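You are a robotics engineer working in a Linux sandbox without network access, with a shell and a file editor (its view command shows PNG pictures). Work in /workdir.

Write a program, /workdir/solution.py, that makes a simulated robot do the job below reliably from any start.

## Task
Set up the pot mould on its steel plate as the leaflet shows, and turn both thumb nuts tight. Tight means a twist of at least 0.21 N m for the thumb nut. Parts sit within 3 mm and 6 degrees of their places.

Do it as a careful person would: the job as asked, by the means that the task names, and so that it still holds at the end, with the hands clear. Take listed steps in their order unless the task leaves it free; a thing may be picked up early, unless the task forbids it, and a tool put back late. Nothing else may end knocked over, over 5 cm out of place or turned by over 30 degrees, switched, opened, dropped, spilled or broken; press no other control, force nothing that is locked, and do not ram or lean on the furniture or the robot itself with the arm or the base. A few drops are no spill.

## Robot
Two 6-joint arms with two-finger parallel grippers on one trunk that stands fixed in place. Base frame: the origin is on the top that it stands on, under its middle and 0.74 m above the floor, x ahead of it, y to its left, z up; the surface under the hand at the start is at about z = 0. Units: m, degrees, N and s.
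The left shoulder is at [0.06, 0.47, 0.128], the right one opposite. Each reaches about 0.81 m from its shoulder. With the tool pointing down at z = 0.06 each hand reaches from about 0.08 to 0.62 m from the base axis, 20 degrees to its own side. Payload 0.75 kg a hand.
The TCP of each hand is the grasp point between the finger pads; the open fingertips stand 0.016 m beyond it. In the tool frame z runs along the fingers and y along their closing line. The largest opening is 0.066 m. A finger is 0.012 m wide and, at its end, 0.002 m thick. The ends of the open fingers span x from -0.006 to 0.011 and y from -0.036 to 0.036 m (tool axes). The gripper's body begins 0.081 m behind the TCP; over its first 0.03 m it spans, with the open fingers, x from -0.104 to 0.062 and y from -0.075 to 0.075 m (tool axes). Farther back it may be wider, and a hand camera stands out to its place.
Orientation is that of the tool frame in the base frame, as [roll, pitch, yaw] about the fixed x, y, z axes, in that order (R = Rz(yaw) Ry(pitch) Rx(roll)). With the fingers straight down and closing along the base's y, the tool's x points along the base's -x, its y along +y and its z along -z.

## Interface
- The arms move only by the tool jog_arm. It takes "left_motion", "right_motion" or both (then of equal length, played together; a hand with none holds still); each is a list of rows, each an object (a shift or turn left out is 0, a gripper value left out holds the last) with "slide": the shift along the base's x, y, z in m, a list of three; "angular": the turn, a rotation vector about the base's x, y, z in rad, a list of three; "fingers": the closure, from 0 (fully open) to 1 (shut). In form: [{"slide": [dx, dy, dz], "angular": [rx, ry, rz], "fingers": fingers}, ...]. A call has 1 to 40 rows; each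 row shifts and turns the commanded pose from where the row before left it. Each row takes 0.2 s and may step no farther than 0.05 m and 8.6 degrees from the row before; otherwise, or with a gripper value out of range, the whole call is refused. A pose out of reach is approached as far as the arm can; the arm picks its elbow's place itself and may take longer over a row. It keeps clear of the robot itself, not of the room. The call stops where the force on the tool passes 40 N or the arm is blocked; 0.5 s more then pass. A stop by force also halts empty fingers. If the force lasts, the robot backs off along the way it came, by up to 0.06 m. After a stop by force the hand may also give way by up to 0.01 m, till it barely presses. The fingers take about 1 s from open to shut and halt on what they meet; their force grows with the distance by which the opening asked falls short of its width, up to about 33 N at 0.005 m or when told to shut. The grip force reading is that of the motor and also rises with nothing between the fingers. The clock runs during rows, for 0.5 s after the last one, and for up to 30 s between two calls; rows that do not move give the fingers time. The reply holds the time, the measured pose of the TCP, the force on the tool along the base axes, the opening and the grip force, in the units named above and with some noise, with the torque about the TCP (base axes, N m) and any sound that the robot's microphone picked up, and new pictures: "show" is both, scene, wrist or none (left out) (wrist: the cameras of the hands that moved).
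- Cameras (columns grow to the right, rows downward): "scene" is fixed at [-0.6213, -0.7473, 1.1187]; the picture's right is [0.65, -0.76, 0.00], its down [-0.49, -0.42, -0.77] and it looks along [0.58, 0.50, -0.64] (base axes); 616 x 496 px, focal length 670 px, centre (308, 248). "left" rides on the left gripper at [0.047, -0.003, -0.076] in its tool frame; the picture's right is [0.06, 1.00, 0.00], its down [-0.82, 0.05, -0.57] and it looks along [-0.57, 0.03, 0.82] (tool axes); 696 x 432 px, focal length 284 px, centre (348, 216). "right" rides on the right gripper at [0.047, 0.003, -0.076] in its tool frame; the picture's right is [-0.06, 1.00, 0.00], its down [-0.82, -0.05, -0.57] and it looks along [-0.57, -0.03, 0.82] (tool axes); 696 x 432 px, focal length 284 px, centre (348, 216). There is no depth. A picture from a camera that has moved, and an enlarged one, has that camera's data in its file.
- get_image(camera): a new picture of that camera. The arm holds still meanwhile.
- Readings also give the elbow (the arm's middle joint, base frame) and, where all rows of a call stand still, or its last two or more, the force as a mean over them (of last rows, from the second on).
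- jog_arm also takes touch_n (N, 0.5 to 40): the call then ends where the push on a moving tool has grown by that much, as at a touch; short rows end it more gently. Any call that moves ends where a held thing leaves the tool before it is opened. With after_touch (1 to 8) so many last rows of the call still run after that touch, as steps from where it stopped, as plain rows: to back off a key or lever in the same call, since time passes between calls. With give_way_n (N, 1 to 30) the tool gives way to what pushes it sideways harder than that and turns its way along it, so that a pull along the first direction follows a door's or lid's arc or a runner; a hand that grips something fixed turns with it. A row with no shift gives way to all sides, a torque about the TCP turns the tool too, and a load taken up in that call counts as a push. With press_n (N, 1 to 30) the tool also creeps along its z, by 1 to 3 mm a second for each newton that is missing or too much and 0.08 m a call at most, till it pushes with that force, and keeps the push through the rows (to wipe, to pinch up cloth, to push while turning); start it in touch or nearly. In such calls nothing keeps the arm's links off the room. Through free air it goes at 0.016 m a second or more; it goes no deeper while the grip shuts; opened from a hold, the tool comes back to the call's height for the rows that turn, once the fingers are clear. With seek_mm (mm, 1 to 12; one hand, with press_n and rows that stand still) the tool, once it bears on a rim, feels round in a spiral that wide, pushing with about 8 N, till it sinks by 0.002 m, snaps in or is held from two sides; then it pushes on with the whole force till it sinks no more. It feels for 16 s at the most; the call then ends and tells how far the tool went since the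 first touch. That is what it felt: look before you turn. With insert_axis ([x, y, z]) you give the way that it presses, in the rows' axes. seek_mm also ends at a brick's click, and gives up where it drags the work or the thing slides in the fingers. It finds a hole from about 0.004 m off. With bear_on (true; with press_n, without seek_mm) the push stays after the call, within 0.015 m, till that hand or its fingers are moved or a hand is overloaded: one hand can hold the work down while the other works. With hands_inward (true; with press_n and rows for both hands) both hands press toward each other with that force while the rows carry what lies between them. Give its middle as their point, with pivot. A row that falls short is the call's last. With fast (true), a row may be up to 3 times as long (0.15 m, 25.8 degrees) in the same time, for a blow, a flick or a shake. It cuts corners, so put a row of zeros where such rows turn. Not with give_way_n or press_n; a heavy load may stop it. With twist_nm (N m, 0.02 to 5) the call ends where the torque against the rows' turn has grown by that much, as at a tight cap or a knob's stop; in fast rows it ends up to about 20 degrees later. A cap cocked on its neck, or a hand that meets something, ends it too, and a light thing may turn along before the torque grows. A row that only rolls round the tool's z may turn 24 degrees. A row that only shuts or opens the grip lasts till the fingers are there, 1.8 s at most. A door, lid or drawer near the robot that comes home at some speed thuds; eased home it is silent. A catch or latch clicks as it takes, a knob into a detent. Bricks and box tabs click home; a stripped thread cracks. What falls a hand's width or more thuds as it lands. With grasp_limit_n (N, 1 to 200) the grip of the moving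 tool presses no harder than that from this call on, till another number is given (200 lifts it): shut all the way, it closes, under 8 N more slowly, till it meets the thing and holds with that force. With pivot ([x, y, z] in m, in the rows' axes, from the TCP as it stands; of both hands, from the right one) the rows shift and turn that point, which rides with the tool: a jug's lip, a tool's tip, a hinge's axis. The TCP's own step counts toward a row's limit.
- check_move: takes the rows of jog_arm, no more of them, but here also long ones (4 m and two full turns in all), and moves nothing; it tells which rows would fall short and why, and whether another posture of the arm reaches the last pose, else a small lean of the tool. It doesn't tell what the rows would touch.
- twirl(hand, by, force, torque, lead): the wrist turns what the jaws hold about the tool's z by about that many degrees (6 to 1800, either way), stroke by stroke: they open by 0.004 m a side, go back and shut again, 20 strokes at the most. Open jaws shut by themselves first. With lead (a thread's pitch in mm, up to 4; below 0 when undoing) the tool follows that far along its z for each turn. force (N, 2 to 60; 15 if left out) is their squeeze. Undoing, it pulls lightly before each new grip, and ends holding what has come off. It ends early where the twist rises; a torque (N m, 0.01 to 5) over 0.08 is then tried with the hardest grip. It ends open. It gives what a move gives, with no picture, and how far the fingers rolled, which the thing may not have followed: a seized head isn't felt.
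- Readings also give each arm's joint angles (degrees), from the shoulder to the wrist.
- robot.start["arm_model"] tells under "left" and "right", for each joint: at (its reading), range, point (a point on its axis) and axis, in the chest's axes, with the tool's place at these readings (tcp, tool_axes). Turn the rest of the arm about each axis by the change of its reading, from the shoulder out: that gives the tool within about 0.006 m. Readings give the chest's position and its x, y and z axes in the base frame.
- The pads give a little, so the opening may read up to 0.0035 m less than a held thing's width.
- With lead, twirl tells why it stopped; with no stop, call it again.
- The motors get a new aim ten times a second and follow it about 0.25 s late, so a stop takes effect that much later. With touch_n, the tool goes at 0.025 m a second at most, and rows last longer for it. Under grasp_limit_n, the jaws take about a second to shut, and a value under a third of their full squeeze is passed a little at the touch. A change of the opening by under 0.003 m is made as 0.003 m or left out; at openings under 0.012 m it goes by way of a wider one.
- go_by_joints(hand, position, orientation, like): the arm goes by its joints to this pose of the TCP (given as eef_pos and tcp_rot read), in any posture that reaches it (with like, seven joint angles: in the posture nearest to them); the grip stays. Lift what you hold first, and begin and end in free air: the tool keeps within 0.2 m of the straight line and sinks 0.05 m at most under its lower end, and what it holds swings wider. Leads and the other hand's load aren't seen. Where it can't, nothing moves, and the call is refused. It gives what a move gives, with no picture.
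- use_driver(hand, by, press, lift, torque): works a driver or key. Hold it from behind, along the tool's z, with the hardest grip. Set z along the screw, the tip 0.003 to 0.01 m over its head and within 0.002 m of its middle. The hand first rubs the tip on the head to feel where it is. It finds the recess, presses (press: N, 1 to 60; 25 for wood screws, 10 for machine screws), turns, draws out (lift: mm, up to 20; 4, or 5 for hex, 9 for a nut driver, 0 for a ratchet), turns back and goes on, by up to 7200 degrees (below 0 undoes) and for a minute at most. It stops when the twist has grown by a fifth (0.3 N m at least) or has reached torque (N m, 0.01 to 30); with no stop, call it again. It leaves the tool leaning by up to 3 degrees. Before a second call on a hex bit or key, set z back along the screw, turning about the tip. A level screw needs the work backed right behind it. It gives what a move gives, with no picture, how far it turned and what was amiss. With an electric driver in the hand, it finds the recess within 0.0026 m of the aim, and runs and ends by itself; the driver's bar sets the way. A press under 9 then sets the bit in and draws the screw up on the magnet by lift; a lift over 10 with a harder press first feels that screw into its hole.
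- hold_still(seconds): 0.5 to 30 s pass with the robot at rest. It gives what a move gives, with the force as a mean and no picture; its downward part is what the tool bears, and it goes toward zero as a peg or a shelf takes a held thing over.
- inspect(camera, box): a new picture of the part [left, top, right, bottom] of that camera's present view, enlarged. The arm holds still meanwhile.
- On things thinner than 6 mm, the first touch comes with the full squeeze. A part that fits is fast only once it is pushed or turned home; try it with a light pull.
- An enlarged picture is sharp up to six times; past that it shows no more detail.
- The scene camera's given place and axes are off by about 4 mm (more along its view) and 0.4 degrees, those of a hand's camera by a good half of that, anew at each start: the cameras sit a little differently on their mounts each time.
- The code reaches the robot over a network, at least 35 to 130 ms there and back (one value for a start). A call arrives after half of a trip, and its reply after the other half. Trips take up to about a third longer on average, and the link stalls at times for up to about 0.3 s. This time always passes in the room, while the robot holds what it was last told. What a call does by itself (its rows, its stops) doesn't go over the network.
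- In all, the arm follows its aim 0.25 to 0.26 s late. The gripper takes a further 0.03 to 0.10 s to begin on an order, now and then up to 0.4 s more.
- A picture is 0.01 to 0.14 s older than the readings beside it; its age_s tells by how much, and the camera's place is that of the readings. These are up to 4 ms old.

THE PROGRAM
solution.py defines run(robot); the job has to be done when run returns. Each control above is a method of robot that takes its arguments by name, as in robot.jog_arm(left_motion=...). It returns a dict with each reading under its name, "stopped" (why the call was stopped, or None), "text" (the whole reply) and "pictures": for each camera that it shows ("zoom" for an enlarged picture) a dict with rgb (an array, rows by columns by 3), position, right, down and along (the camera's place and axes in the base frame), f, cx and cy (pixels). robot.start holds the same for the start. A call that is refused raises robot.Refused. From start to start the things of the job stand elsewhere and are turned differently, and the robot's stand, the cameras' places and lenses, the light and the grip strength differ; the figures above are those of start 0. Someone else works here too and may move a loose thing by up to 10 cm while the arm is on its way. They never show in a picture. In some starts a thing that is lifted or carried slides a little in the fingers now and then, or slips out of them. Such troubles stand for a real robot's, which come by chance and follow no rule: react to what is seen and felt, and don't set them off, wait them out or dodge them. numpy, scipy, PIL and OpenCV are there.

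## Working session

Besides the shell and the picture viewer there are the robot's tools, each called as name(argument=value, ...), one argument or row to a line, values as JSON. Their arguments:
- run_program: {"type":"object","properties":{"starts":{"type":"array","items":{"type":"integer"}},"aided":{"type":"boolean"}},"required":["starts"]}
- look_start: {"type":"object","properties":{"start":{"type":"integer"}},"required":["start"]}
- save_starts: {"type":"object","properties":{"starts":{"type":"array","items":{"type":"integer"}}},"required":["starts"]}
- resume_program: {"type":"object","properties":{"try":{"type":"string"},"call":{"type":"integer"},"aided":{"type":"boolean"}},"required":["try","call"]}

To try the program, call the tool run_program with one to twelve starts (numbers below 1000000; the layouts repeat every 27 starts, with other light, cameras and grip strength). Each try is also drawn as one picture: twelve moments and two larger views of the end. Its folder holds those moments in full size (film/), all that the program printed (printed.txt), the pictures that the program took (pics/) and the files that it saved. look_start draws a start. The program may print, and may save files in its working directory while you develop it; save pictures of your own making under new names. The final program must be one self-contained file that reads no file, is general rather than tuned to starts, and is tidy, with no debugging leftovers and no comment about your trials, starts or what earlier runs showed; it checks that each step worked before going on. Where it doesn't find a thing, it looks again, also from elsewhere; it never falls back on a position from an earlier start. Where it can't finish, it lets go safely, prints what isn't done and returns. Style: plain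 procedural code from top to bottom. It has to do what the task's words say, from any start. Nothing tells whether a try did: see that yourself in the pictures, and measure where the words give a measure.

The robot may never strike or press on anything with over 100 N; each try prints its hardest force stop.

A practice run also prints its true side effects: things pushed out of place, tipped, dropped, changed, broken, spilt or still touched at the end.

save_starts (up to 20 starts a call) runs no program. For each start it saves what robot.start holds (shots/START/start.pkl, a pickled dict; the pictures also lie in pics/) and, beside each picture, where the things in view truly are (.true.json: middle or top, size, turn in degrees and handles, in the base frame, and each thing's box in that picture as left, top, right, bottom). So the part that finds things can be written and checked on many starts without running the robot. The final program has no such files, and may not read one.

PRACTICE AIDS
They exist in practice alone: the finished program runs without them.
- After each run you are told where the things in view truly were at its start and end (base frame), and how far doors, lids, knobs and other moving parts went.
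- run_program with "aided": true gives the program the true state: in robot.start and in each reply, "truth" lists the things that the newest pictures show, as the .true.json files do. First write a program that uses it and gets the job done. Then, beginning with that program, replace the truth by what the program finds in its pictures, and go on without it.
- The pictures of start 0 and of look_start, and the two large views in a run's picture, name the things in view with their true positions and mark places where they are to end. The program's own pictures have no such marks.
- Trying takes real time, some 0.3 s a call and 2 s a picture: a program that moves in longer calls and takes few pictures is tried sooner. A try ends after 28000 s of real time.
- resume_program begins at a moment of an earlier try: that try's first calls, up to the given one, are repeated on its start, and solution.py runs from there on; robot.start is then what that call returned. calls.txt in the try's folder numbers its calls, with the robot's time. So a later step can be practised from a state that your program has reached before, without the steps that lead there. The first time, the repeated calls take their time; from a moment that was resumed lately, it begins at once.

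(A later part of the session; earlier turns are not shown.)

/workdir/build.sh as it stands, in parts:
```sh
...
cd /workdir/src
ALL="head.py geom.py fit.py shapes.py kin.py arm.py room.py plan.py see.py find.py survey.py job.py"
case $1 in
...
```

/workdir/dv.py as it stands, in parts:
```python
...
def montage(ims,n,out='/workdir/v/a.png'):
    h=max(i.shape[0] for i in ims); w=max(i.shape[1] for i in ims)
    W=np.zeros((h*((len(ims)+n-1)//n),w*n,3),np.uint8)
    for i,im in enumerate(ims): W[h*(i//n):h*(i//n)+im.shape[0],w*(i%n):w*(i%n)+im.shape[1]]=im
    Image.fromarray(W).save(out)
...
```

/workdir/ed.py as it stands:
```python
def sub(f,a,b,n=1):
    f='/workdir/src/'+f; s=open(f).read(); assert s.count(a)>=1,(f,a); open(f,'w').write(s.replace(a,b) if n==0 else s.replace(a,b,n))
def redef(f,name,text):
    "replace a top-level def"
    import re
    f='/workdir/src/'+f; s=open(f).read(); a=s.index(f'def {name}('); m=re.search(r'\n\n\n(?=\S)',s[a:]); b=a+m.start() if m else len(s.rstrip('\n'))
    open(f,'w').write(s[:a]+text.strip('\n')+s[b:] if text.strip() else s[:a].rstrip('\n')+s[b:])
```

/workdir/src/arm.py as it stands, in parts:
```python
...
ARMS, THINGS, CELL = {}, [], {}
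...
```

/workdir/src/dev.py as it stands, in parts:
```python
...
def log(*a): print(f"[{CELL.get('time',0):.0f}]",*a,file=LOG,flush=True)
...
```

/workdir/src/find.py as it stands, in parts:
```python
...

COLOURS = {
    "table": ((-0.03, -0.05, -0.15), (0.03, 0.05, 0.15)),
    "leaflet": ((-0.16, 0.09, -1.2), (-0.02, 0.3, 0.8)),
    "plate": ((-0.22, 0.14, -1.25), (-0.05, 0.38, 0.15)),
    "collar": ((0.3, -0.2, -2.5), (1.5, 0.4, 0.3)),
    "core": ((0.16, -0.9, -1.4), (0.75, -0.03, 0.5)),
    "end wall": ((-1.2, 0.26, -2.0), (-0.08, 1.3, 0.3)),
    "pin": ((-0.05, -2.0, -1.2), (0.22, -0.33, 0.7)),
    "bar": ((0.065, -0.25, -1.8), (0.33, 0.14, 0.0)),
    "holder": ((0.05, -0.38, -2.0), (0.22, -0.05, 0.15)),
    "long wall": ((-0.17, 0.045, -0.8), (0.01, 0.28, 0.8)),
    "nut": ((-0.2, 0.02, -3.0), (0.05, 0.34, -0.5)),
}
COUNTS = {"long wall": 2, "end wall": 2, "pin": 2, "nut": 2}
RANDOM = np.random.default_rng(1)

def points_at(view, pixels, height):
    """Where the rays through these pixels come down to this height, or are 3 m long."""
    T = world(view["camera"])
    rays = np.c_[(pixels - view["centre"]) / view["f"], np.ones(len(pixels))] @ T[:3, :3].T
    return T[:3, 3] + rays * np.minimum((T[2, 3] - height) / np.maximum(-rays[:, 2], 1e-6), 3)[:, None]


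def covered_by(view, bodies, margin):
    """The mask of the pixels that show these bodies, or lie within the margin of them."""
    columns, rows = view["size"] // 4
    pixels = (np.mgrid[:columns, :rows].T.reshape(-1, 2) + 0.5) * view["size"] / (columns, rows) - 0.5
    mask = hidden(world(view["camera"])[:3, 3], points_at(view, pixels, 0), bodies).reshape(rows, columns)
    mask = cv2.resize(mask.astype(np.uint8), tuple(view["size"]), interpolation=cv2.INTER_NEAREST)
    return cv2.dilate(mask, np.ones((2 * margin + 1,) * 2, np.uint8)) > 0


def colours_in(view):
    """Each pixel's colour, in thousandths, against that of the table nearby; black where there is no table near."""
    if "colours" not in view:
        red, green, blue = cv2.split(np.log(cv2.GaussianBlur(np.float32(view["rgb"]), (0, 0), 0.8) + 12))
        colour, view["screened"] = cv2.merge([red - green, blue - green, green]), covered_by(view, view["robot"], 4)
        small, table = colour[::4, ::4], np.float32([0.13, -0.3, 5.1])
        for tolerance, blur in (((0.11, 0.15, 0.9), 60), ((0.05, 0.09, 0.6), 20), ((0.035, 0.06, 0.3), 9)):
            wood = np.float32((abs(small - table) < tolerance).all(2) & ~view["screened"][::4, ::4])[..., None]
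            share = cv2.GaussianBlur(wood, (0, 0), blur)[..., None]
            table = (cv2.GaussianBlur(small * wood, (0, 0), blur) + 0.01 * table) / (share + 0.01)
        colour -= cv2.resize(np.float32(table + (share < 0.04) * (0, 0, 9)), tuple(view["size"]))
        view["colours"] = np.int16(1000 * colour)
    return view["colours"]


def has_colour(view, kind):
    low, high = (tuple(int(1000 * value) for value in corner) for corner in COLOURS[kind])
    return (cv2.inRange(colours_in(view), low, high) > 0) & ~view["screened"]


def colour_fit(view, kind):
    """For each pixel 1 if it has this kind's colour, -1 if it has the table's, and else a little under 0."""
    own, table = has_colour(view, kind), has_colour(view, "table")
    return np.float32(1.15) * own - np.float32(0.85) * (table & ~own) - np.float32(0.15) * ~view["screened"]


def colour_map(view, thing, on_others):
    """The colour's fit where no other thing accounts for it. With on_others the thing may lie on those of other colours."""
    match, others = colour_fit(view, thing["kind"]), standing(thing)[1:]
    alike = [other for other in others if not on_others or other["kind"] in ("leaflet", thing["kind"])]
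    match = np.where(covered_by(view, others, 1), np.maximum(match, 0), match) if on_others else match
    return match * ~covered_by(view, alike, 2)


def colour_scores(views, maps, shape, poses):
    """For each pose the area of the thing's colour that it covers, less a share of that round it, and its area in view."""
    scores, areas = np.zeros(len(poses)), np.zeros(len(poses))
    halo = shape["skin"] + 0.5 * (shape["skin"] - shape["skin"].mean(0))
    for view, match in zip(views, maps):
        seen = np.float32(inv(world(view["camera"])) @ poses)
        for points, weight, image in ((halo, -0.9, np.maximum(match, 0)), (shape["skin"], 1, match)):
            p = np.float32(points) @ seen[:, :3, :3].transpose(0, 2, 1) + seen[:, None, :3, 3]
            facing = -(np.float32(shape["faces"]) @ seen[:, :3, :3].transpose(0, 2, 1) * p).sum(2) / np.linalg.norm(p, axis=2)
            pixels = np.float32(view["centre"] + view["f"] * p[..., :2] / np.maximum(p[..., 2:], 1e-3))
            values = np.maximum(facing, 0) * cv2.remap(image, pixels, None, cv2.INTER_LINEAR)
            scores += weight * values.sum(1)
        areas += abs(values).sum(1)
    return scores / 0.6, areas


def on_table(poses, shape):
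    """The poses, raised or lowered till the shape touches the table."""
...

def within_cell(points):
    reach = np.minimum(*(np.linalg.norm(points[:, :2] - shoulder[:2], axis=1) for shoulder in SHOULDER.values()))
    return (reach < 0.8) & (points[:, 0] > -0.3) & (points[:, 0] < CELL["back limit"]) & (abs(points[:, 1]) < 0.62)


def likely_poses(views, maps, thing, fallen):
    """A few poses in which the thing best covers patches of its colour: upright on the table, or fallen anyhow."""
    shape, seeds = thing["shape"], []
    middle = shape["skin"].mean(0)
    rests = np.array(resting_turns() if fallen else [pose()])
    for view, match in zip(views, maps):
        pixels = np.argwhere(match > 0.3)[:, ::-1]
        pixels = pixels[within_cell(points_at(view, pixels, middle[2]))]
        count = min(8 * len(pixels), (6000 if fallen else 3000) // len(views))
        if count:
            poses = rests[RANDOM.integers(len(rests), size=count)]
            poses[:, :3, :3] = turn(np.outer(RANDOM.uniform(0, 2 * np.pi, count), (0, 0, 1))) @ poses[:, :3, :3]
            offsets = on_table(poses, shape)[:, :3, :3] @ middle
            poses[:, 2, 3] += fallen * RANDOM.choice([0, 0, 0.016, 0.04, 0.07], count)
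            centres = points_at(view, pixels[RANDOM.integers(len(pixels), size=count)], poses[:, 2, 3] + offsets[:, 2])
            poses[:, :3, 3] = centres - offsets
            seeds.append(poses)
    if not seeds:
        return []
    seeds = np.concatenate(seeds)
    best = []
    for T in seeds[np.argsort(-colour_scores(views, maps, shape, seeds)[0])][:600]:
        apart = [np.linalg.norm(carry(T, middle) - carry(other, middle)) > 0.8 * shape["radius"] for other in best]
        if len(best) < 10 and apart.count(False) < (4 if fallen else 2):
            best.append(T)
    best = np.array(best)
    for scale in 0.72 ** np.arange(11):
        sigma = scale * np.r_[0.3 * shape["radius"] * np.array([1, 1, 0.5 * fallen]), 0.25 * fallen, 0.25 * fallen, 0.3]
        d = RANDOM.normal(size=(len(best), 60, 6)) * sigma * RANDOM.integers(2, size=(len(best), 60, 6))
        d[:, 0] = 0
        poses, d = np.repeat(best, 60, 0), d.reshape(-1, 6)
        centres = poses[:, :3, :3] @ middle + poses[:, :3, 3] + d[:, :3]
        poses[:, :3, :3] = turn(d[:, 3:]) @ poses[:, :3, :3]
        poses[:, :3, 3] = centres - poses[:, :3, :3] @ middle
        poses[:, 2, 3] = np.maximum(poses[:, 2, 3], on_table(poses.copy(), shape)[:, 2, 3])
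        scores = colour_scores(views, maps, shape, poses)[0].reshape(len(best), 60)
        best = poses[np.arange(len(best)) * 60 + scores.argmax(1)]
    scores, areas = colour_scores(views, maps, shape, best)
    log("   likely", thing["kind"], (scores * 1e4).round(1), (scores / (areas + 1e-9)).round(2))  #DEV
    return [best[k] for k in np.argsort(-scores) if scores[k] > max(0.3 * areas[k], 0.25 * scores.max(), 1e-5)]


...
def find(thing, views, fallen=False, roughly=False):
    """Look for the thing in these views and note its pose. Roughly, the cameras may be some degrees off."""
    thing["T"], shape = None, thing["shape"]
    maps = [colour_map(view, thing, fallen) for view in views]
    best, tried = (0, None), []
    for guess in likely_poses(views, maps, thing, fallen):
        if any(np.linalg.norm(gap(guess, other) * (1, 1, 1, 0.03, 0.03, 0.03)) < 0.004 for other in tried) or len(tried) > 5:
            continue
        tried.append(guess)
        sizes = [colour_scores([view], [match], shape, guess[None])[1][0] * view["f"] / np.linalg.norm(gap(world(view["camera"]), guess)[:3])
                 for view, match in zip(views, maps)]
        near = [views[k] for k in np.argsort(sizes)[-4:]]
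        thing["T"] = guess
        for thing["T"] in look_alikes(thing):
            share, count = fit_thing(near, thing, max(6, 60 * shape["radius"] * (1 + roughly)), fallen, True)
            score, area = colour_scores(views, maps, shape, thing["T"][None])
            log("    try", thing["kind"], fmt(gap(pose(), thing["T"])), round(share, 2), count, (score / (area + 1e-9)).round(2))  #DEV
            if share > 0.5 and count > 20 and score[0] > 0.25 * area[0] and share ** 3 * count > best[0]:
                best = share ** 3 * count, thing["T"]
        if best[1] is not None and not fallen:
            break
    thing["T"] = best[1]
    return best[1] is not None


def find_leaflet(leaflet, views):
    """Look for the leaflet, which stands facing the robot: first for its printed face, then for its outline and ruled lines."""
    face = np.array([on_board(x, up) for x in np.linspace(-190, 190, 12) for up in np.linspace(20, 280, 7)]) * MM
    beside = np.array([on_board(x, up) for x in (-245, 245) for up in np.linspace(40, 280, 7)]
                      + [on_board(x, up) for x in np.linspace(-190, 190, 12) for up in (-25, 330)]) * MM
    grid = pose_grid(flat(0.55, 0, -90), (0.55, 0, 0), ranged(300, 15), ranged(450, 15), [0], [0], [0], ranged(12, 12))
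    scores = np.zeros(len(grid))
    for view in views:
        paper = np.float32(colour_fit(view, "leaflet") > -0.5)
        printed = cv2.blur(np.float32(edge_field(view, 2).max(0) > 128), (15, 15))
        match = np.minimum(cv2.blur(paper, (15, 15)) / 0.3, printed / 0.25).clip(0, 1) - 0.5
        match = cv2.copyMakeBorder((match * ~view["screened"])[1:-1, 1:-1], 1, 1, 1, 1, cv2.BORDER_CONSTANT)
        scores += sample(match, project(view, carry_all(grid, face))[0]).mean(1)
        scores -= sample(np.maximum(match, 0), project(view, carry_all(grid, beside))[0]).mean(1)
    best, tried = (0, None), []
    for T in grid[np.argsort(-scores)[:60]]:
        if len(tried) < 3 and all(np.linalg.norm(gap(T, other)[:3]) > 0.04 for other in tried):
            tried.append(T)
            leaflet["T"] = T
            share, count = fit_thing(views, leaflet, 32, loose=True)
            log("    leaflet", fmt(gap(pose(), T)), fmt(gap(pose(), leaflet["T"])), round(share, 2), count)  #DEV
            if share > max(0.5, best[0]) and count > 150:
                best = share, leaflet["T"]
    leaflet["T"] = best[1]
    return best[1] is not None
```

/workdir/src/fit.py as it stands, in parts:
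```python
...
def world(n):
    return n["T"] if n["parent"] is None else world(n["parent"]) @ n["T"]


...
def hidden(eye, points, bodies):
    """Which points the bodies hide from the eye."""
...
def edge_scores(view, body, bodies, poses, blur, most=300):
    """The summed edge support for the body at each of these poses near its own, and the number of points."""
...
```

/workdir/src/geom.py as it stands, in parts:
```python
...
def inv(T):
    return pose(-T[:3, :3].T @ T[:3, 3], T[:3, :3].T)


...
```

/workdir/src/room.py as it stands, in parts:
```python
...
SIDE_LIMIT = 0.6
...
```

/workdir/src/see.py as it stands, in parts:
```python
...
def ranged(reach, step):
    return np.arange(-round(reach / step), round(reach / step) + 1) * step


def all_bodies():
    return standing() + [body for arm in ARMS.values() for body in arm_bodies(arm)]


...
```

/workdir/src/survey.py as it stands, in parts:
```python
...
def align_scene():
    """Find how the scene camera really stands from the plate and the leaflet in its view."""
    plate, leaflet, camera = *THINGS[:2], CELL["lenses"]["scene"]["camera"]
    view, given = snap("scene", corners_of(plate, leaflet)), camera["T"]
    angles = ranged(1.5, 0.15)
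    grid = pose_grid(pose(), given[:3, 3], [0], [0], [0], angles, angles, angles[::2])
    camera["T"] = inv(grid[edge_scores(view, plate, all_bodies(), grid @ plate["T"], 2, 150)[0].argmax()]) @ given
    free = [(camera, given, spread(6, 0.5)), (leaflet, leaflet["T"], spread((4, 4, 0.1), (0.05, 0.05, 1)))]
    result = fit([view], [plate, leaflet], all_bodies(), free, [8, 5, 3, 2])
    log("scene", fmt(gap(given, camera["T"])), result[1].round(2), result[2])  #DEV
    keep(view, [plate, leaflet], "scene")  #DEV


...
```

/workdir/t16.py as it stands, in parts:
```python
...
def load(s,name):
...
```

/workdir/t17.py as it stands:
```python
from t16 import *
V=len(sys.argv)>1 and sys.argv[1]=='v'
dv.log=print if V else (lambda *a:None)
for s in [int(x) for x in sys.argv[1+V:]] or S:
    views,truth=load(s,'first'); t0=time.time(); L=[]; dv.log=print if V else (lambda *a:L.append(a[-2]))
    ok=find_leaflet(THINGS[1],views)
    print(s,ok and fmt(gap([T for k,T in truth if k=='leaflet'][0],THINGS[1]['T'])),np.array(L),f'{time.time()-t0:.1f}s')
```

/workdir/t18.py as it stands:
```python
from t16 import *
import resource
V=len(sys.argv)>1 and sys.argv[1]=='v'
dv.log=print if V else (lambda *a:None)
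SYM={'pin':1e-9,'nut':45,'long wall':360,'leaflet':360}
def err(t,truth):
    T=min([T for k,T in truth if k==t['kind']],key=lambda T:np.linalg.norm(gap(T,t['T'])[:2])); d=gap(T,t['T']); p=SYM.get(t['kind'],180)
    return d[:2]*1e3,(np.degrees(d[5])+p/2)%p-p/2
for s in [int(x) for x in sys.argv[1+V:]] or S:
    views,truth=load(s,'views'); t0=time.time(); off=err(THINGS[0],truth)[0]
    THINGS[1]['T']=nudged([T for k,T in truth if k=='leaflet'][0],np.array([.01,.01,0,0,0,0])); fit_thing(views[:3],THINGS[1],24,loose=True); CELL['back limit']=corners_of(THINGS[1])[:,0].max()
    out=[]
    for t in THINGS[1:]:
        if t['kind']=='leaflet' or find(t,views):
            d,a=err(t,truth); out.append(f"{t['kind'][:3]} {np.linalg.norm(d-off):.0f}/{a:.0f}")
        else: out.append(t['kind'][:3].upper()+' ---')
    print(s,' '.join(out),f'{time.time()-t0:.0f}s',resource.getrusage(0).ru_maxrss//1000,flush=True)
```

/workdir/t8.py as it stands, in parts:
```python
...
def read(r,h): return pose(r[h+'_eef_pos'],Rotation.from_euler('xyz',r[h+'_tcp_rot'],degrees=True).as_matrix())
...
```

```bash
cd /workdir && python3 - <<'E'
from ed import *
s=open('src/find.py').read(); a=s.index('COLOURS = {'); b=s.index('RANDOM =')
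s=s[:a]+'''COLOURS = {
    "table": ((-0.03, -0.05, -0.15), (0.03, 0.05, 0.15)),
    "leaflet": ((-0.17, 0.07, -12), (-0.01, 0.32, 0.8)),
    "plate": ((-0.18, 0.17, -0.7), (-0.07, 0.33, -0.15)),
    "collar": ((0.33, -0.16, -1.7), (0.95, 0.25, -0.35)),
    "core": ((0.17, -0.6, -1.3), (0.65, -0.12, 0.05)),
    "end wall": ((-0.8, 0.31, -1.3), (-0.14, 0.9, 0.15)),
    "bar": ((0.095, -0.27, -1.5), (0.3, 0.07, -0.33)),
    "holder": ((0.05, -0.24, -1.0), (0.18, -0.08, 0.14)),
    "long wall": ((-0.14, 0.07, -0.22), (-0.02, 0.26, 0.5)),
    "pin": ((-0.06, -1.4, -0.7), (0.2, -0.35, 0.45)),
    "nut": ((-0.16, -0.03, -1.7), (0.05, 0.31, -0.5)),
}
'''+s[b:]; open('src/find.py','w').write(s)
sub('find.py','colour_fit(view, "leaflet") > -0.5','has_colour(view, "leaflet")')
sub('find.py','(share < 0.04)','(share < 0.003)')
redef('find.py','colour_scores','''
def colour_scores(views, maps, shape, poses):
    """For each pose the area of the thing's colour that it covers, less a share of that round it, and its area in view."""
    scores, areas = np.zeros(len(poses)), np.zeros(len(poses))
    skin, faces, count = shape["skin"], shape["faces"], len(shape["skin"])
    points = np.float32(np.c_[np.r_[skin, skin + 0.5 * (skin - skin.mean(0))], np.ones(2 * count)].T)
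    for view, match in zip(views, maps):
        seen = inv(world(view["camera"]))[:3] @ poses
        eyes = -(seen[:, None, :, 3] @ seen[:, :, :3])[:, 0]
        facing = np.maximum(eyes @ faces.T - (faces * skin).sum(1), 0) / np.linalg.norm(eyes - skin.mean(0), axis=1)[:, None]
        x, y, z = (np.float32(seen[:, k]) @ points for k in range(3))
        scale, (cx, cy) = np.float32(view["f"]) / np.maximum(z, 1e-3), np.float32(view["centre"])
        values = cv2.remap(match, cx + x * scale, cy + y * scale, cv2.INTER_LINEAR)
        scores += (facing * (values[:, :count] - 0.7 * np.maximum(values[:, count:], 0))).sum(1)
        areas += (facing * (values[:, :count] != 0)).sum(1)
    return scores / 0.7, areas
''')
sub('find.py','scores[k] > max(0.3 * areas[k], 0.25 * scores.max(), 1e-5)','scores[k] > max(0.12 * areas[k], 0.25 * scores.max(), 1e-5)')
sub('find.py','score[0] > 0.25 * area[0]','score[0] > 0.05 * area[0]')
sub('find.py','share > 0.5 and count > 20','share > 0.58 and count > 20')
sub('survey.py','''edge_scores(view, plate, all_bodies(), grid @ plate["T"], 2, 150)''','''edge_scores(view, plate, bodies, grid @ plate["T"], 2, 150)''')
sub('survey.py','''    angles = ranged(1.5, 0.15)''','''    angles, bodies = ranged(1.5, 0.15), all_bodies()[1:]''')
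sub('survey.py','[plate, leaflet], all_bodies(), free','[plate, leaflet], bodies, free')
E
sed -i "s/for s in \[int(x) for x in sys.argv\[1+V:\]\] or S:/for s in [int(x) for x in sys.argv[1+V:]] or S:/; s/views,truth=load(s,'views'); t0/views,truth=load(s,'views'); views=views[:7]; t0/; s/fit_thing(views\[:3\]/fit_thing(views/" t18.py
export OMP_NUM_THREADS=1; (python3 t18.py 0 1 2 12 14  > v/o1 &  python3 t18.py 16 17 20 22 > v/o2; wait); cat v/o1 v/o2; python3 t17.py | cut -c1-70
```

```text
0 lea 2/0 COL --- cor 2/0 end 0/0 end 2/0 bar 4/1 hol 4/0 lon 6/-0 LON --- pin 1/-0 pin 1/-0 nut 4/3 nut 1/4 8s 222
1 lea 5/1 col 3/1 cor 4/0 end 2/0 end 4/1 bar 2/0 hol 6/0 lon 1/1 lon 4/2 pin 1/0 pin 2/-0 nut 1/1 nut 5/19 9s 252
2 lea 2/-0 col 2/0 cor 1/-1 end 2/0 end 6/0 bar 3/0 hol 3/0 lon 4/-0 lon 1/0 pin 2/0 pin 2/-0 nut 1/-0 NUT --- 9s 252
12 lea 2/1 col 2/0 cor 5/0 end 2/0 end 8/0 bar 2/0 hol 2/0 LON --- lon 3/-0 pin 2/-0 pin 2/0 nut 2/-8 nut 1/-11 10s 252
14 lea 5/0 col 2/1 cor 2/1 end 2/-0 end 3/1 bar 3/1 hol 4/-0 lon 5/1 LON --- pin 4/0 pin 3/0 nut 2/-3 nut 4/-4 9s 252
16 lea 10/0 col 1/-0 cor 2/-1 END --- END --- bar 45/1 hol 1/-0 LON --- LON --- pin 2/0 PIN --- nut 3/17 nut 2/2 10s 225
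17 lea 5/0 col 1/0 cor 2/-0 end 1/-1 end 3/-1 bar 2/0 hol 2/0 lon 4/0 lon 3/3 pin 2/-0 pin 2/0 nut 3/0 nut 2/-3 8s 240
20 lea 10/0 col 1/-1 cor 2/-1 end 3/-1 end 3/-0 bar 3/-1 hol 2/-0 lon 4/-0 LON --- pin 6/0 pin 5/0 nut 4/-12 nut 4/11 9s 244
22 lea 7/-0 col 2/0 cor 3/0 end 4/0 end 1/-0 bar 2/-1 hol 3/0 LON --- LON --- pin 1/-0 pin 2/-0 nut 2/-0 nut 2/-0 10s 244
0 False [0.34 0.36 0.36] 1.5s
1  -5.31   0.06   0.01  -0.00   0.02   0.97 [0.75 0.77 0.28] 1.5s
2  19.42   5.76   0.01  -0.00   0.02  -1.31 [0.78 0.33 0.5 ] 1.4s
6   6.83  -2.95   0.01  -0.01   0.03  -0.29 [0.71 0.74 0.53] 1.6s
10  -1.19  -1.39   0.01  -0.01   0.03   0.55 [0.7  0.48 0.55] 1.4s
12  19.15   2.26   0.01   0.00   0.02   0.93 [0.75 0.75 0.58] 1.4s
13   1.71  -6.08   0.01  -0.00   0.01  -2.26 [0.53 0.51 0.43] 1.3s
14  -2.61  -3.58   0.00  -0.00   0.01  -1.21 [0.74 0.7  0.58] 1.0s
16  13.18  -7.12   0.01   0.00   0.02   0.79 [0.74 0.54 0.74] 1.0s
17   3.51 -10.33   0.01  -0.01   0.03   0.29 [0.77 0.57 0.77] 1.1s
20   0.65  -9.71   0.01   0.00   0.02   0.06 [0.79 0.54 0.52] 1.1s
22   8.74  -1.92   0.01  -0.01   0.03  -1.04 [0.73 0.53 0.53] 1.1s
23  14.24  -4.93   0.01  -0.01   0.03   0.05 [0.75 0.62 0.71] 1.1s
25   2.78 -11.09   0.01  -0.01   0.03  -0.49 [0.72 0.58 0.58] 1.1s
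26 False [0.33 0.42 0.42] 0.8s
```

```bash
cd /workdir && export OMP_NUM_THREADS=1; python3 t18.py v 22 0 20 | grep -E "long|collar" | cut -c1-175 | head -48; cat > t19.py <<'E'
from t16 import *
ims=[]
for a in sys.argv[1:]:
    s,nm,kind,k=a.split(','); views,truth=load(int(s),nm)
    v=views[int(k)]; m=colour_fit(v,kind); im=v['rgb'].copy(); im[m>0.3]=(0,255,0); im[m<-.5]=im[m<-.5]//2+np.uint8((0,0,100)); im[v['screened']]=im[v['screened']]//2+np.uint8((60,0,60))
    ims+=[cv2.resize(im,None,fx=.66,fy=.66,interpolation=cv2.INTER_AREA)]
montage(ims,3)
E
rm -f v/a.png; python3 t19.py 0,first,leaflet,{0,1,2} "22,views,long wall,"{0,2,3} "0,views,long wall,"{2,3,5}
```

```text
   likely collar [ 61.3 -34.7 265.2 265.5 -19.8 265.7 -80.5 -99.1 -11.3  22.2] [ 0.29 -0.23  1.16  1.16 -0.09  1.16 -0.7  -0.69 -1.34  0.09]
    try collar 403.13 -275.05  -0.00  -0.00  -0.00  84.44 0.94 791.0 [1.05]
   likely long wall [162.5 162.4 158.7 147.4 133.1 133.3 130.  145.9 116.6 133.6] [0.65 0.65 0.7  0.6  0.72 0.73 0.72 0.65 0.61 0.73]
    try long wall 658.66 -50.52   0.00  -0.00   0.00 -91.40 0.13 677.0 [0.58]
    try long wall 657.47 -47.36  -0.00  -0.00   0.00  87.01 0.12 561.0 [0.6]
    try long wall 660.08 -29.59   0.00   0.00   0.00  75.86 0.1 543.0 [0.54]
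    try long wall 651.96 -21.30  -0.00   0.00   0.00 -112.22 0.12 670.0 [0.43]
    try long wall 654.20 -101.68  -0.00   0.00   0.00 -81.85 0.12 602.0 [0.5]
    try long wall 654.13 -101.46  -0.00  -0.00   0.00  99.11 0.12 547.0 [0.55]
    try long wall 653.03   2.04   0.00   0.00  -0.00  94.85 0.1 551.0 [0.55]
    try long wall 653.81  -1.24   0.00   0.00  -0.00 -85.55 0.11 632.0 [0.56]
    try long wall 671.03 -376.86  -0.00  -0.00   0.00 109.40 0.06 395.0 [0.62]
    try long wall 670.51 -381.44  -0.00   0.00  -0.00 -74.62 0.08 424.0 [0.54]
    try long wall 698.46 -377.00  -0.00   0.00  -0.00 -65.27 0.03 386.0 [0.63]
    try long wall 698.73 -377.54   0.00  -0.00   0.00 114.18 0.04 335.0 [0.57]
   likely long wall [161.1 158.2 119.5 125.5 128.8 132.9 150.1 157.3 129.8 123.2] [0.65 0.69 0.6  0.62 0.7  0.61 0.68 0.58 0.73 0.66]
    try long wall 661.53 -53.26  -0.00  -0.00  -0.00 -102.39 0.1 648.0 [0.56]
    try long wall 661.95 -49.12  -0.00  -0.00   0.00  79.14 0.09 539.0 [0.58]
    try long wall 658.32 -28.69  -0.00  -0.00   0.00  78.74 0.1 535.0 [0.53]
    try long wall 651.17 -17.99  -0.00  -0.00  -0.00 -112.35 0.12 676.0 [0.43]
    try long wall 641.64 -22.32  -0.00  -0.00  -0.00 -87.60 0.15 696.0 [0.5]
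    try long wall 645.70 -25.75  -0.00  -0.00   0.00  90.81 0.13 581.0 [0.39]
    try long wall 654.64 -106.98   0.00   0.00  -0.00  93.79 0.12 524.0 [0.59]
    try long wall 654.75 -106.31  -0.00   0.00   0.00 -83.13 0.12 591.0 [0.49]
    try long wall 660.12 -144.17   0.00  -0.00  -0.00 -82.21 0.1 465.0 [0.47]
    try long wall 659.03 -141.42  -0.00   0.00  -0.00  95.61 0.14 450.0 [0.6]
    try long wall 708.12 -365.35   0.00  -0.00  -0.00 -57.13 0.05 350.0 [0.61]
    try long wall 708.98 -369.48  -0.00  -0.00   0.00 123.68 0.06 314.0 [0.63]
   likely collar [ -4.3 -24.3  13.4   7.4 156.6  61.  -24.9] [-0.03 -0.25  0.09  0.05  1.01  0.38 -0.15]
    try collar 539.81 -322.53  -0.00  -0.00  -0.00  68.35 0.96 564.0 [0.93]
   likely long wall [128.7 126.6  51.   70.8  39.6  50.7  55.  121.2 122.9  43.9] [0.87 0.87 0.42 0.49 0.85 0.9  0.95 0.87 0.92 1.05]
    try long wall 715.02 -90.57  -0.00  -0.00  -0.00 -90.94 0.14 409.0 [0.63]
    try long wall 716.45 -91.24  -0.00   0.00  -0.00  87.86 0.11 344.0 [0.89]
    try long wall 722.71 -99.24  -0.00  -0.00  -0.00 -96.87 0.13 390.0 [0.74]
    try long wall 723.14 -99.94  -0.00  -0.00   0.00  80.96 0.09 336.0 [0.75]
    try long wall 712.53 -85.97  -0.00   0.00  -0.00  79.98 0.1 340.0 [0.65]
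    try long wall 712.53 -85.87  -0.00  -0.00  -0.00 -90.26 0.17 416.0 [0.53]
    try long wall 710.57 -71.05   0.00  -0.00  -0.00  91.55 0.1 345.0 [0.65]
    try long wall 710.20 -79.89   0.00   0.00   0.00 -93.43 0.13 423.0 [0.49]
    try long wall 281.29 310.12  -0.00   0.01  -0.00 -90.14 0.72 808.0 [0.07]
    try long wall 279.39 310.22   0.00  -0.01  -0.01  90.03 0.62 756.0 [0.13]
   likely long wall [123.6 124.4  61.5  46.   40.4  41.7  44.8  52.5  46.9  94.2] [0.92 0.9  0.99 0.9  1.22 1.06 0.57 0.7  0.8  0.71]
    try long wall 706.38 -74.73  -0.00   0.00  -0.00  88.12 0.1 357.0 [0.5]
    try long wall 708.54 -73.91  -0.00   0.00   0.00 -80.19 0.13 422.0 [0.41]
    try long wall 712.31 -86.22   0.00   0.00  -0.00  79.84 0.12 339.0 [0.65]
    try long wall 711.80 -90.62   0.00   0.00   0.00 -99.05 0.12 402.0 [0.57]
    try long wall 718.89 -98.39  -0.00  -0.00  -0.00 -119.80 0.09 407.0 [0.58]
    try long wall 727.10 -99.64   0.00   0.00   0.00  63.36 0.08 310.0 [0.66]
```

View /workdir/v/a.png

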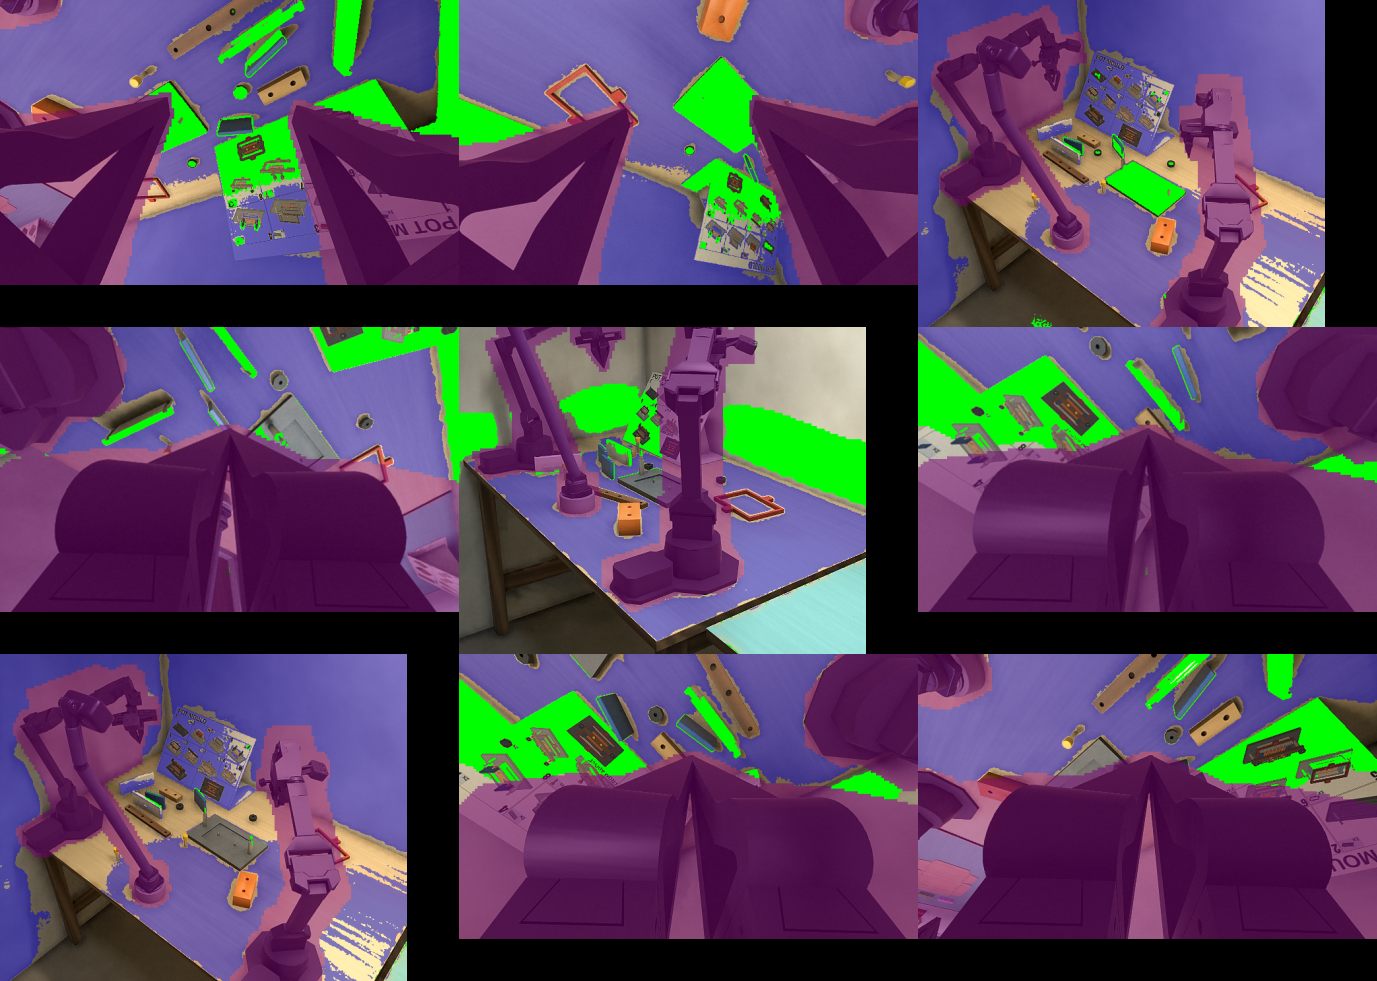

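```bash
cd /workdir && python3 - <<'E'
from ed import *
redef('find.py','covered_by','''
def ground_in(view):
    """Where the rays through every fourth pixel meet the table's plane."""
    columns, rows = view["size"] // 4
    return points_at(view, (np.mgrid[:columns, :rows].T.reshape(-1, 2) + 0.5) * view["size"] / (columns, rows) - 0.5, 0)


def full_mask(view, coarse, margin=0):
    mask = cv2.resize(np.uint8(coarse).reshape(view["size"][::-1] // 4), tuple(view["size"]), interpolation=cv2.INTER_NEAREST)
    return cv2.dilate(mask, np.ones((2 * margin + 1,) * 2, np.uint8)) > 0


def covered_by(view, bodies, margin):
    """The mask of the pixels that show these bodies, or lie within the margin of them."""
    return full_mask(view, hidden(world(view["camera"])[:3, 3], ground_in(view), bodies), margin)


def within_cell(points):
    return (points[:, 0] > -0.25) & (points[:, 0] < CELL["back limit"]) & (abs(points[:, 1]) < SIDE_LIMIT)
''')
s=open('src/find.py').read(); a=s.rindex('def within_cell'); b=s.index('def likely_poses'); open('src/find.py','w').write(s[:a]+s[b:])
redef('find.py','colours_in','''
def colours_in(view):
    """Each pixel's colour, in thousandths, against that of the table nearby."""
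    if "colours" not in view:
        red, green, blue = cv2.split(np.log(cv2.GaussianBlur(np.float32(view["rgb"]), (0, 0), 0.8) + 12))
        colour, ground = cv2.merge([red - green, blue - green, green]), ground_in(view)
        view["screened"], view["table"] = covered_by(view, view["robot"], 4), full_mask(view, within_cell(ground))
        small, usable = colour[::4, ::4], (view["table"] & ~view["screened"])[::4, ::4]
        warm = small[usable & (abs(small - (0.13, -0.3, 5.1)) < (0.12, 0.2, 0.9)).all(2)]
        warm = warm[warm[:, 1] <= np.percentile(warm[:, 1], 70)] if len(warm) > 50 else [(0.13, -0.3, 5.1)]
        table = np.median(warm, 0)
        for tolerance, blur in (((0.045, 0.075, 0.6), 25), ((0.035, 0.06, 0.3), 9)):
            wood = np.float32((abs(small - table) < tolerance).all(2) & usable)[..., None]
            share = cv2.GaussianBlur(wood, (0, 0), blur)[..., None]
            table = (cv2.GaussianBlur(small * wood, (0, 0), blur) + 0.01 * table) / (share + 0.01)
        view["colours"] = np.int16(1000 * (colour - cv2.resize(np.float32(table), tuple(view["size"]))))
    return view["colours"]
''')
sub('find.py','''    return match * ~covered_by(view, alike, 2)''','''    return match * (view["table"] & ~covered_by(view, alike, 2))''')
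sub('find.py','''        pixels = pixels[within_cell(points_at(view, pixels, middle[2]))]
''','')
sub('find.py','"leaflet": ((-0.17, 0.07, -12)','"leaflet": ((-0.17, 0.07, -1.3)')
sub('find.py','''        if len(best) < 10 and''','''        if len(best) < 12 and''')
E
export OMP_NUM_THREADS=1; (python3 t18.py 0 1 2 12 14  > v/o1 &  python3 t18.py 16 17 20 22 > v/o2; wait); cat v/o1 v/o2; python3 t17.py | cut -c1-70
```

```text
0 lea 2/0 COL --- cor 2/0 end 0/0 end 3/0 bar 4/1 hol 3/0 lon 2/1 lon 6/-0 pin 1/0 pin 1/-0 nut 4/-1 nut 1/1 7s 222
1 lea 5/1 col 3/1 cor 4/0 end 2/0 end 4/1 bar 2/0 hol 6/0 lon 2/1 lon 5/1 pin 1/0 pin 3/-0 nut 1/3 nut 4/-5 6s 245
2 lea 2/-0 col 2/0 cor 0/-1 end 2/0 end 6/0 bar 3/0 hol 3/0 lon 4/-0 lon 1/0 pin 2/0 pin 4/-0 nut 3/-2 nut 2/17 7s 245
12 lea 2/1 col 2/-0 cor 5/0 end 2/0 end 8/0 bar 1/0 hol 2/0 lon 3/-0 LON --- pin 2/-0 PIN --- nut 2/-12 nut 1/1 8s 246
14 lea 5/0 col 2/1 cor 3/1 end 2/-0 end 3/1 bar 1/1 hol 4/-0 lon 5/1 LON --- pin 4/-0 pin 4/0 nut 2/0 nut 4/-6 7s 246
16 lea 10/0 col 1/-0 cor 2/-1 END --- END --- bar 41/1 hol 1/-0 lon 47/1 LON --- pin 2/0 PIN --- nut 2/12 nut 3/10 9s 226
17 lea 5/0 col 1/0 cor 2/-0 end 1/-1 end 3/-1 bar 4/0 hol 3/0 lon 4/0 lon 6/1 pin 2/-0 pin 3/0 nut 3/4 nut 1/-3 7s 241
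20 lea 10/0 col 1/-1 cor 1/-1 end 3/-1 end 3/-0 bar 3/-1 hol 2/-0 lon 4/-1 lon 4/-1 pin 6/-0 pin 5/-0 nut 4/-12 nut 4/-1 8s 244
22 lea 7/-0 col 2/0 cor 3/0 end 9/0 end 1/-0 bar 2/-1 hol 2/0 lon 4/-180 LON --- pin 2/0 pin 1/0 nut 3/-4 nut 3/-4 9s 248
0   1.43  -5.58   0.01  -0.01   0.02  -0.66 [0.78 0.77 0.53] 1.6s
1  -7.42  -0.76   0.01  -0.01   0.02   0.65 [0.7  0.49 0.49] 1.5s
2  19.63   5.63   0.01  -0.00   0.02  -1.36 [0.78 0.8  0.33] 1.3s
6   6.83  -2.95   0.01  -0.01   0.03  -0.29 [0.71 0.74 0.53] 1.4s
10  -1.19  -1.39   0.01  -0.01   0.03   0.55 [0.7  0.48 0.55] 1.4s
12  19.15   2.26   0.01   0.00   0.02   0.93 [0.75 0.75 0.58] 1.4s
13   1.71  -6.08   0.01  -0.00   0.01  -2.26 [0.53 0.51 0.43] 1.3s
14  -2.61  -3.58   0.00  -0.00   0.01  -1.21 [0.74 0.7  0.58] 1.3s
16  13.92  -7.02   0.01   0.00   0.02   1.08 [0.73 0.29 0.65] 1.2s
17   3.51 -10.33   0.01  -0.01   0.03   0.29 [0.77 0.57 0.77] 1.2s
20   0.65  -9.71   0.01   0.00   0.02   0.06 [0.79 0.54 0.5 ] 1.4s
22   8.74  -1.92   0.01  -0.01   0.03  -1.04 [0.73 0.53 0.53] 1.3s
23  13.24  -4.15   0.01  -0.01   0.03  -0.40 [0.76 0.62 0.54] 1.1s
25   2.78 -11.09   0.01  -0.01   0.03  -0.49 [0.72 0.58 0.58] 1.4s
26  22.01 -17.14   0.00  -0.01   0.01  -1.20 [0.62 0.56 0.56] 0.9s
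```

```bash
cd /workdir && export OMP_NUM_THREADS=1; python3 t18.py v 0 | grep -E "collar" | cut -c1-175;  python3 t18.py v 12 14 22 | grep -E "long|pin" | cut -c1-175 | head -60;
```

```text
   likely collar [-10.   22.1  -1.9  15.7  -6.6  12.3  16.4] [-0.08  0.23 -0.01  0.32 -0.1   0.08  0.1 ]
    try collar 407.56 -372.10  -0.00   0.00   0.00 -108.67 0.16 449.0 [-0.24]
    try collar 689.61 -294.97   0.00   0.00   0.00 -175.77 0.26 317.0 [-0.07]
   likely long wall [66.8 58.2 57.3 41.6 57.3 37.4  3.6  4.2 38.9  5.8 -0.1  2.9] [ 0.58  0.47  0.75  1.1   0.75  0.89  0.91  1.43  0.71  0.08 -0.    0.31]
    try long wall 197.10 225.73   0.00   0.00  -0.00  89.84 0.58 703.0 [0.47]
    try long wall 200.32 225.85   0.00  -0.00   0.00 -90.69 0.51 643.0 [0.29]
    try long wall 199.75 226.63   0.00  -0.00   0.00 -90.68 0.5 644.0 [0.31]
    try long wall 197.34 226.82   0.00  -0.00  -0.00  89.71 0.59 724.0 [0.47]
   likely long wall [74.1 37.5 57.2 43.5 39.1 32.2  3.8  4.4  6.9  4.7  6.2  6.1] [1.04 1.1  0.75 1.19 0.72 0.82 1.43 1.43 0.66 0.61 0.1  0.09]
    try long wall  65.81 344.90   0.00   0.00  -0.00 -171.99 0.51 514.0 [0.89]
    try long wall  68.72 344.59  -0.00   0.00   0.00   7.47 0.43 604.0 [0.45]
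    try long wall  77.08 345.42  -0.00   0.00   0.00   9.81 0.41 608.0 [0.63]
    try long wall  72.44 347.67  -0.00   0.00  -0.00 -170.01 0.36 530.0 [0.99]
    try long wall -185.13 450.89  -0.00   0.00  -0.00  69.93 0.12 171.0 [0.22]
    try long wall -194.31 459.67   0.00   0.00   0.00 -100.28 0.06 112.0 [0.53]
    try long wall -198.08 404.71  -0.00   0.00   0.00  71.73 0.14 214.0 [0.26]
    try long wall -202.38 402.38   0.00   0.00   0.00 -106.45 0.2 158.0 [0.53]
    try long wall -204.62 458.50  -0.00   0.00  -0.00  90.01 0.19 153.0 [0.73]
    try long wall -205.24 457.78  -0.00  -0.00   0.00 -89.68 0.2 138.0 [0.5]
    try long wall -217.03 376.45  -0.00   0.00  -0.00 -104.85 0.25 181.0 [0.48]
    try long wall -217.76 370.97  -0.00  -0.00  -0.00  73.06 0.23 206.0 [0.06]
   likely pin [9.1 9.1 3.3 3.3] [0.71 0.71 0.97 0.97]
    try pin 256.59  60.13  -2.00   0.00  -0.00 -111.54 0.97 90.0 [0.7]
   likely pin [3.1 3.2] [0.91 0.94]
    try pin -41.11 237.28  -2.00  -0.00  -0.00 -58.45 0.89 19.0 [0.91]
    try pin -41.49 233.95  -2.00   0.00  -0.00 -91.79 0.9 21.0 [0.9]
12 lea 2/1 col 3/-0 cor 5/0 end 2/0 end 8/0 bar 2/0 hol 2/0 lon 2/-0 LON --- pin 1/0 pin 4/-0 nut 2/-8 nut 1/-1 6s 216
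   likely long wall [173.  172.8 140.9 140.9  50.4  56.8  48.8  40.3  32.7 137.2 137.6  46.3] [1.09 1.09 0.84 0.84 1.06 0.94 1.07 0.62 0.71 0.9  0.91 1.05]
    try long wall 222.02 326.78  -0.00   0.01   0.00  -3.20 0.71 758.0 [0.77]
    try long wall 222.26 327.93  -0.00   0.00  -0.01 176.77 0.65 710.0 [0.9]
   likely long wall [141.1 140.6  54.5  56.8  54.6 136.6  56.9  40.2 105.4  58.9  37.7  50.4] [0.84 0.84 1.3  0.96 1.28 0.83 0.92 0.62 0.79 0.99 0.8  1.06]
    try long wall  82.68 105.43  -0.00   0.00  -0.00  12.52 0.52 599.0 [0.79]
    try long wall  82.49 105.39   0.00  -0.00  -0.01 -168.22 0.47 556.0 [0.59]
    try long wall  79.39 104.29  -0.00   0.00   0.00  12.68 0.59 578.0 [0.74]
    try long wall  78.77 102.37  -0.01  -0.00   0.01 -167.52 0.47 538.0 [0.6]
   likely pin [6.9 7.1 5.7 5.4] [0.87 0.9  0.89 0.82]
    try pin 219.88 381.50  -2.00   0.00  -0.00 146.48 0.96 49.0 [0.89]
   likely pin [5.3 5.7] [0.79 0.89]
    try pin 119.32 244.18  -2.00   0.00   0.00 149.05 0.91 65.0 [0.86]
14 lea 5/0 col 2/1 cor 2/1 end 2/-0 end 3/1 bar 1/1 hol 4/-0 lon 5/1 lon 4/1 pin 4/-0 pin 3/-0 nut 2/2 nut 4/-4 6s 241
   likely long wall [76.1 74.1 68.7 68.7 32.6 32.6 41.4 38.8 41.4 36.7 58.3 68.5] [0.62 0.64 0.62 0.62 0.48 0.48 0.53 0.51 0.53 0.46 0.63 0.62]
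    try long wall 295.62 303.48   0.00  -0.01  -0.01  90.99 0.54 759.0 [-0.24]
    try long wall 299.30 303.45  -0.00   0.01  -0.01 -89.07 0.49 886.0 [-0.01]
    try long wall 296.06 308.82   0.00  -0.01  -0.01  91.27 0.56 737.0 [-0.13]
    try long wall 298.38 311.69  -0.00   0.01  -0.01 -89.00 0.51 833.0 [-0.08]
    try long wall  74.60 306.14   0.00   0.00  -0.00 -18.86 0.59 511.0 [0.5]
    try long wall  74.49 304.89   0.00  -0.00   0.00 161.35 0.61 542.0 [0.27]
   likely long wall [72.9 76.1 41.4 32.5 32.4 41.4 15.7  5.6  5.1 12.6 31.5 23.7] [0.63 0.62 0.53 0.47 0.47 0.53 0.25 0.26 0.23 0.86 0.47 0.44]
    try long wall 297.00 303.65  -0.00  -0.01  -0.01  90.98 0.56 764.0 [-0.19]
    try long wall 297.94 303.49  -0.00   0.01  -0.01 -89.03 0.49 887.0 [-0.13]
    try long wall 296.01 310.20   0.00  -0.01  -0.01  91.21 0.55 734.0 [-0.16]
    try long wall 300.88 312.07   0.00   0.00  -0.00 -88.93 0.56 849.0 [0.12]
    try long wall 273.68 -502.57  -0.00   0.00   0.00 -140.06 0.03 372.0 [0.33]
    try long wall 274.25 -502.15  -0.00  -0.00   0.00  40.34 0.02 329.0 [-0.01]
    try long wall 219.31 -445.46  -0.00   0.00  -0.00 -145.58 0.04 442.0 [0.16]
    try long wall 221.19 -440.80  -0.00  -0.00  -0.00  39.24 0.04 385.0 [-0.08]
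    try long wall 222.92 -421.89  -0.00   0.00  -0.00 -143.68 0.04 422.0 [0.13]
    try long wall 222.29 -434.51  -0.00  -0.00   0.00  38.78 0.05 386.0 [-0.]
    try long wall 164.03 -509.88  -0.00  -0.00   0.00 -133.64 0.12 456.0 [0.17]
    try long wall 163.90 -503.47  -0.00   0.00   0.00  46.43 0.05 379.0 [-0.12]
   likely pin [2.7 2.7 1.9 2.2] [0.89 0.91 0.76 0.85]
    try pin 412.83 339.89  -2.00   0.00  -0.00  81.58 0.9 29.0 [0.86]
   likely pin [2.  2.2] [0.86 0.86]
```

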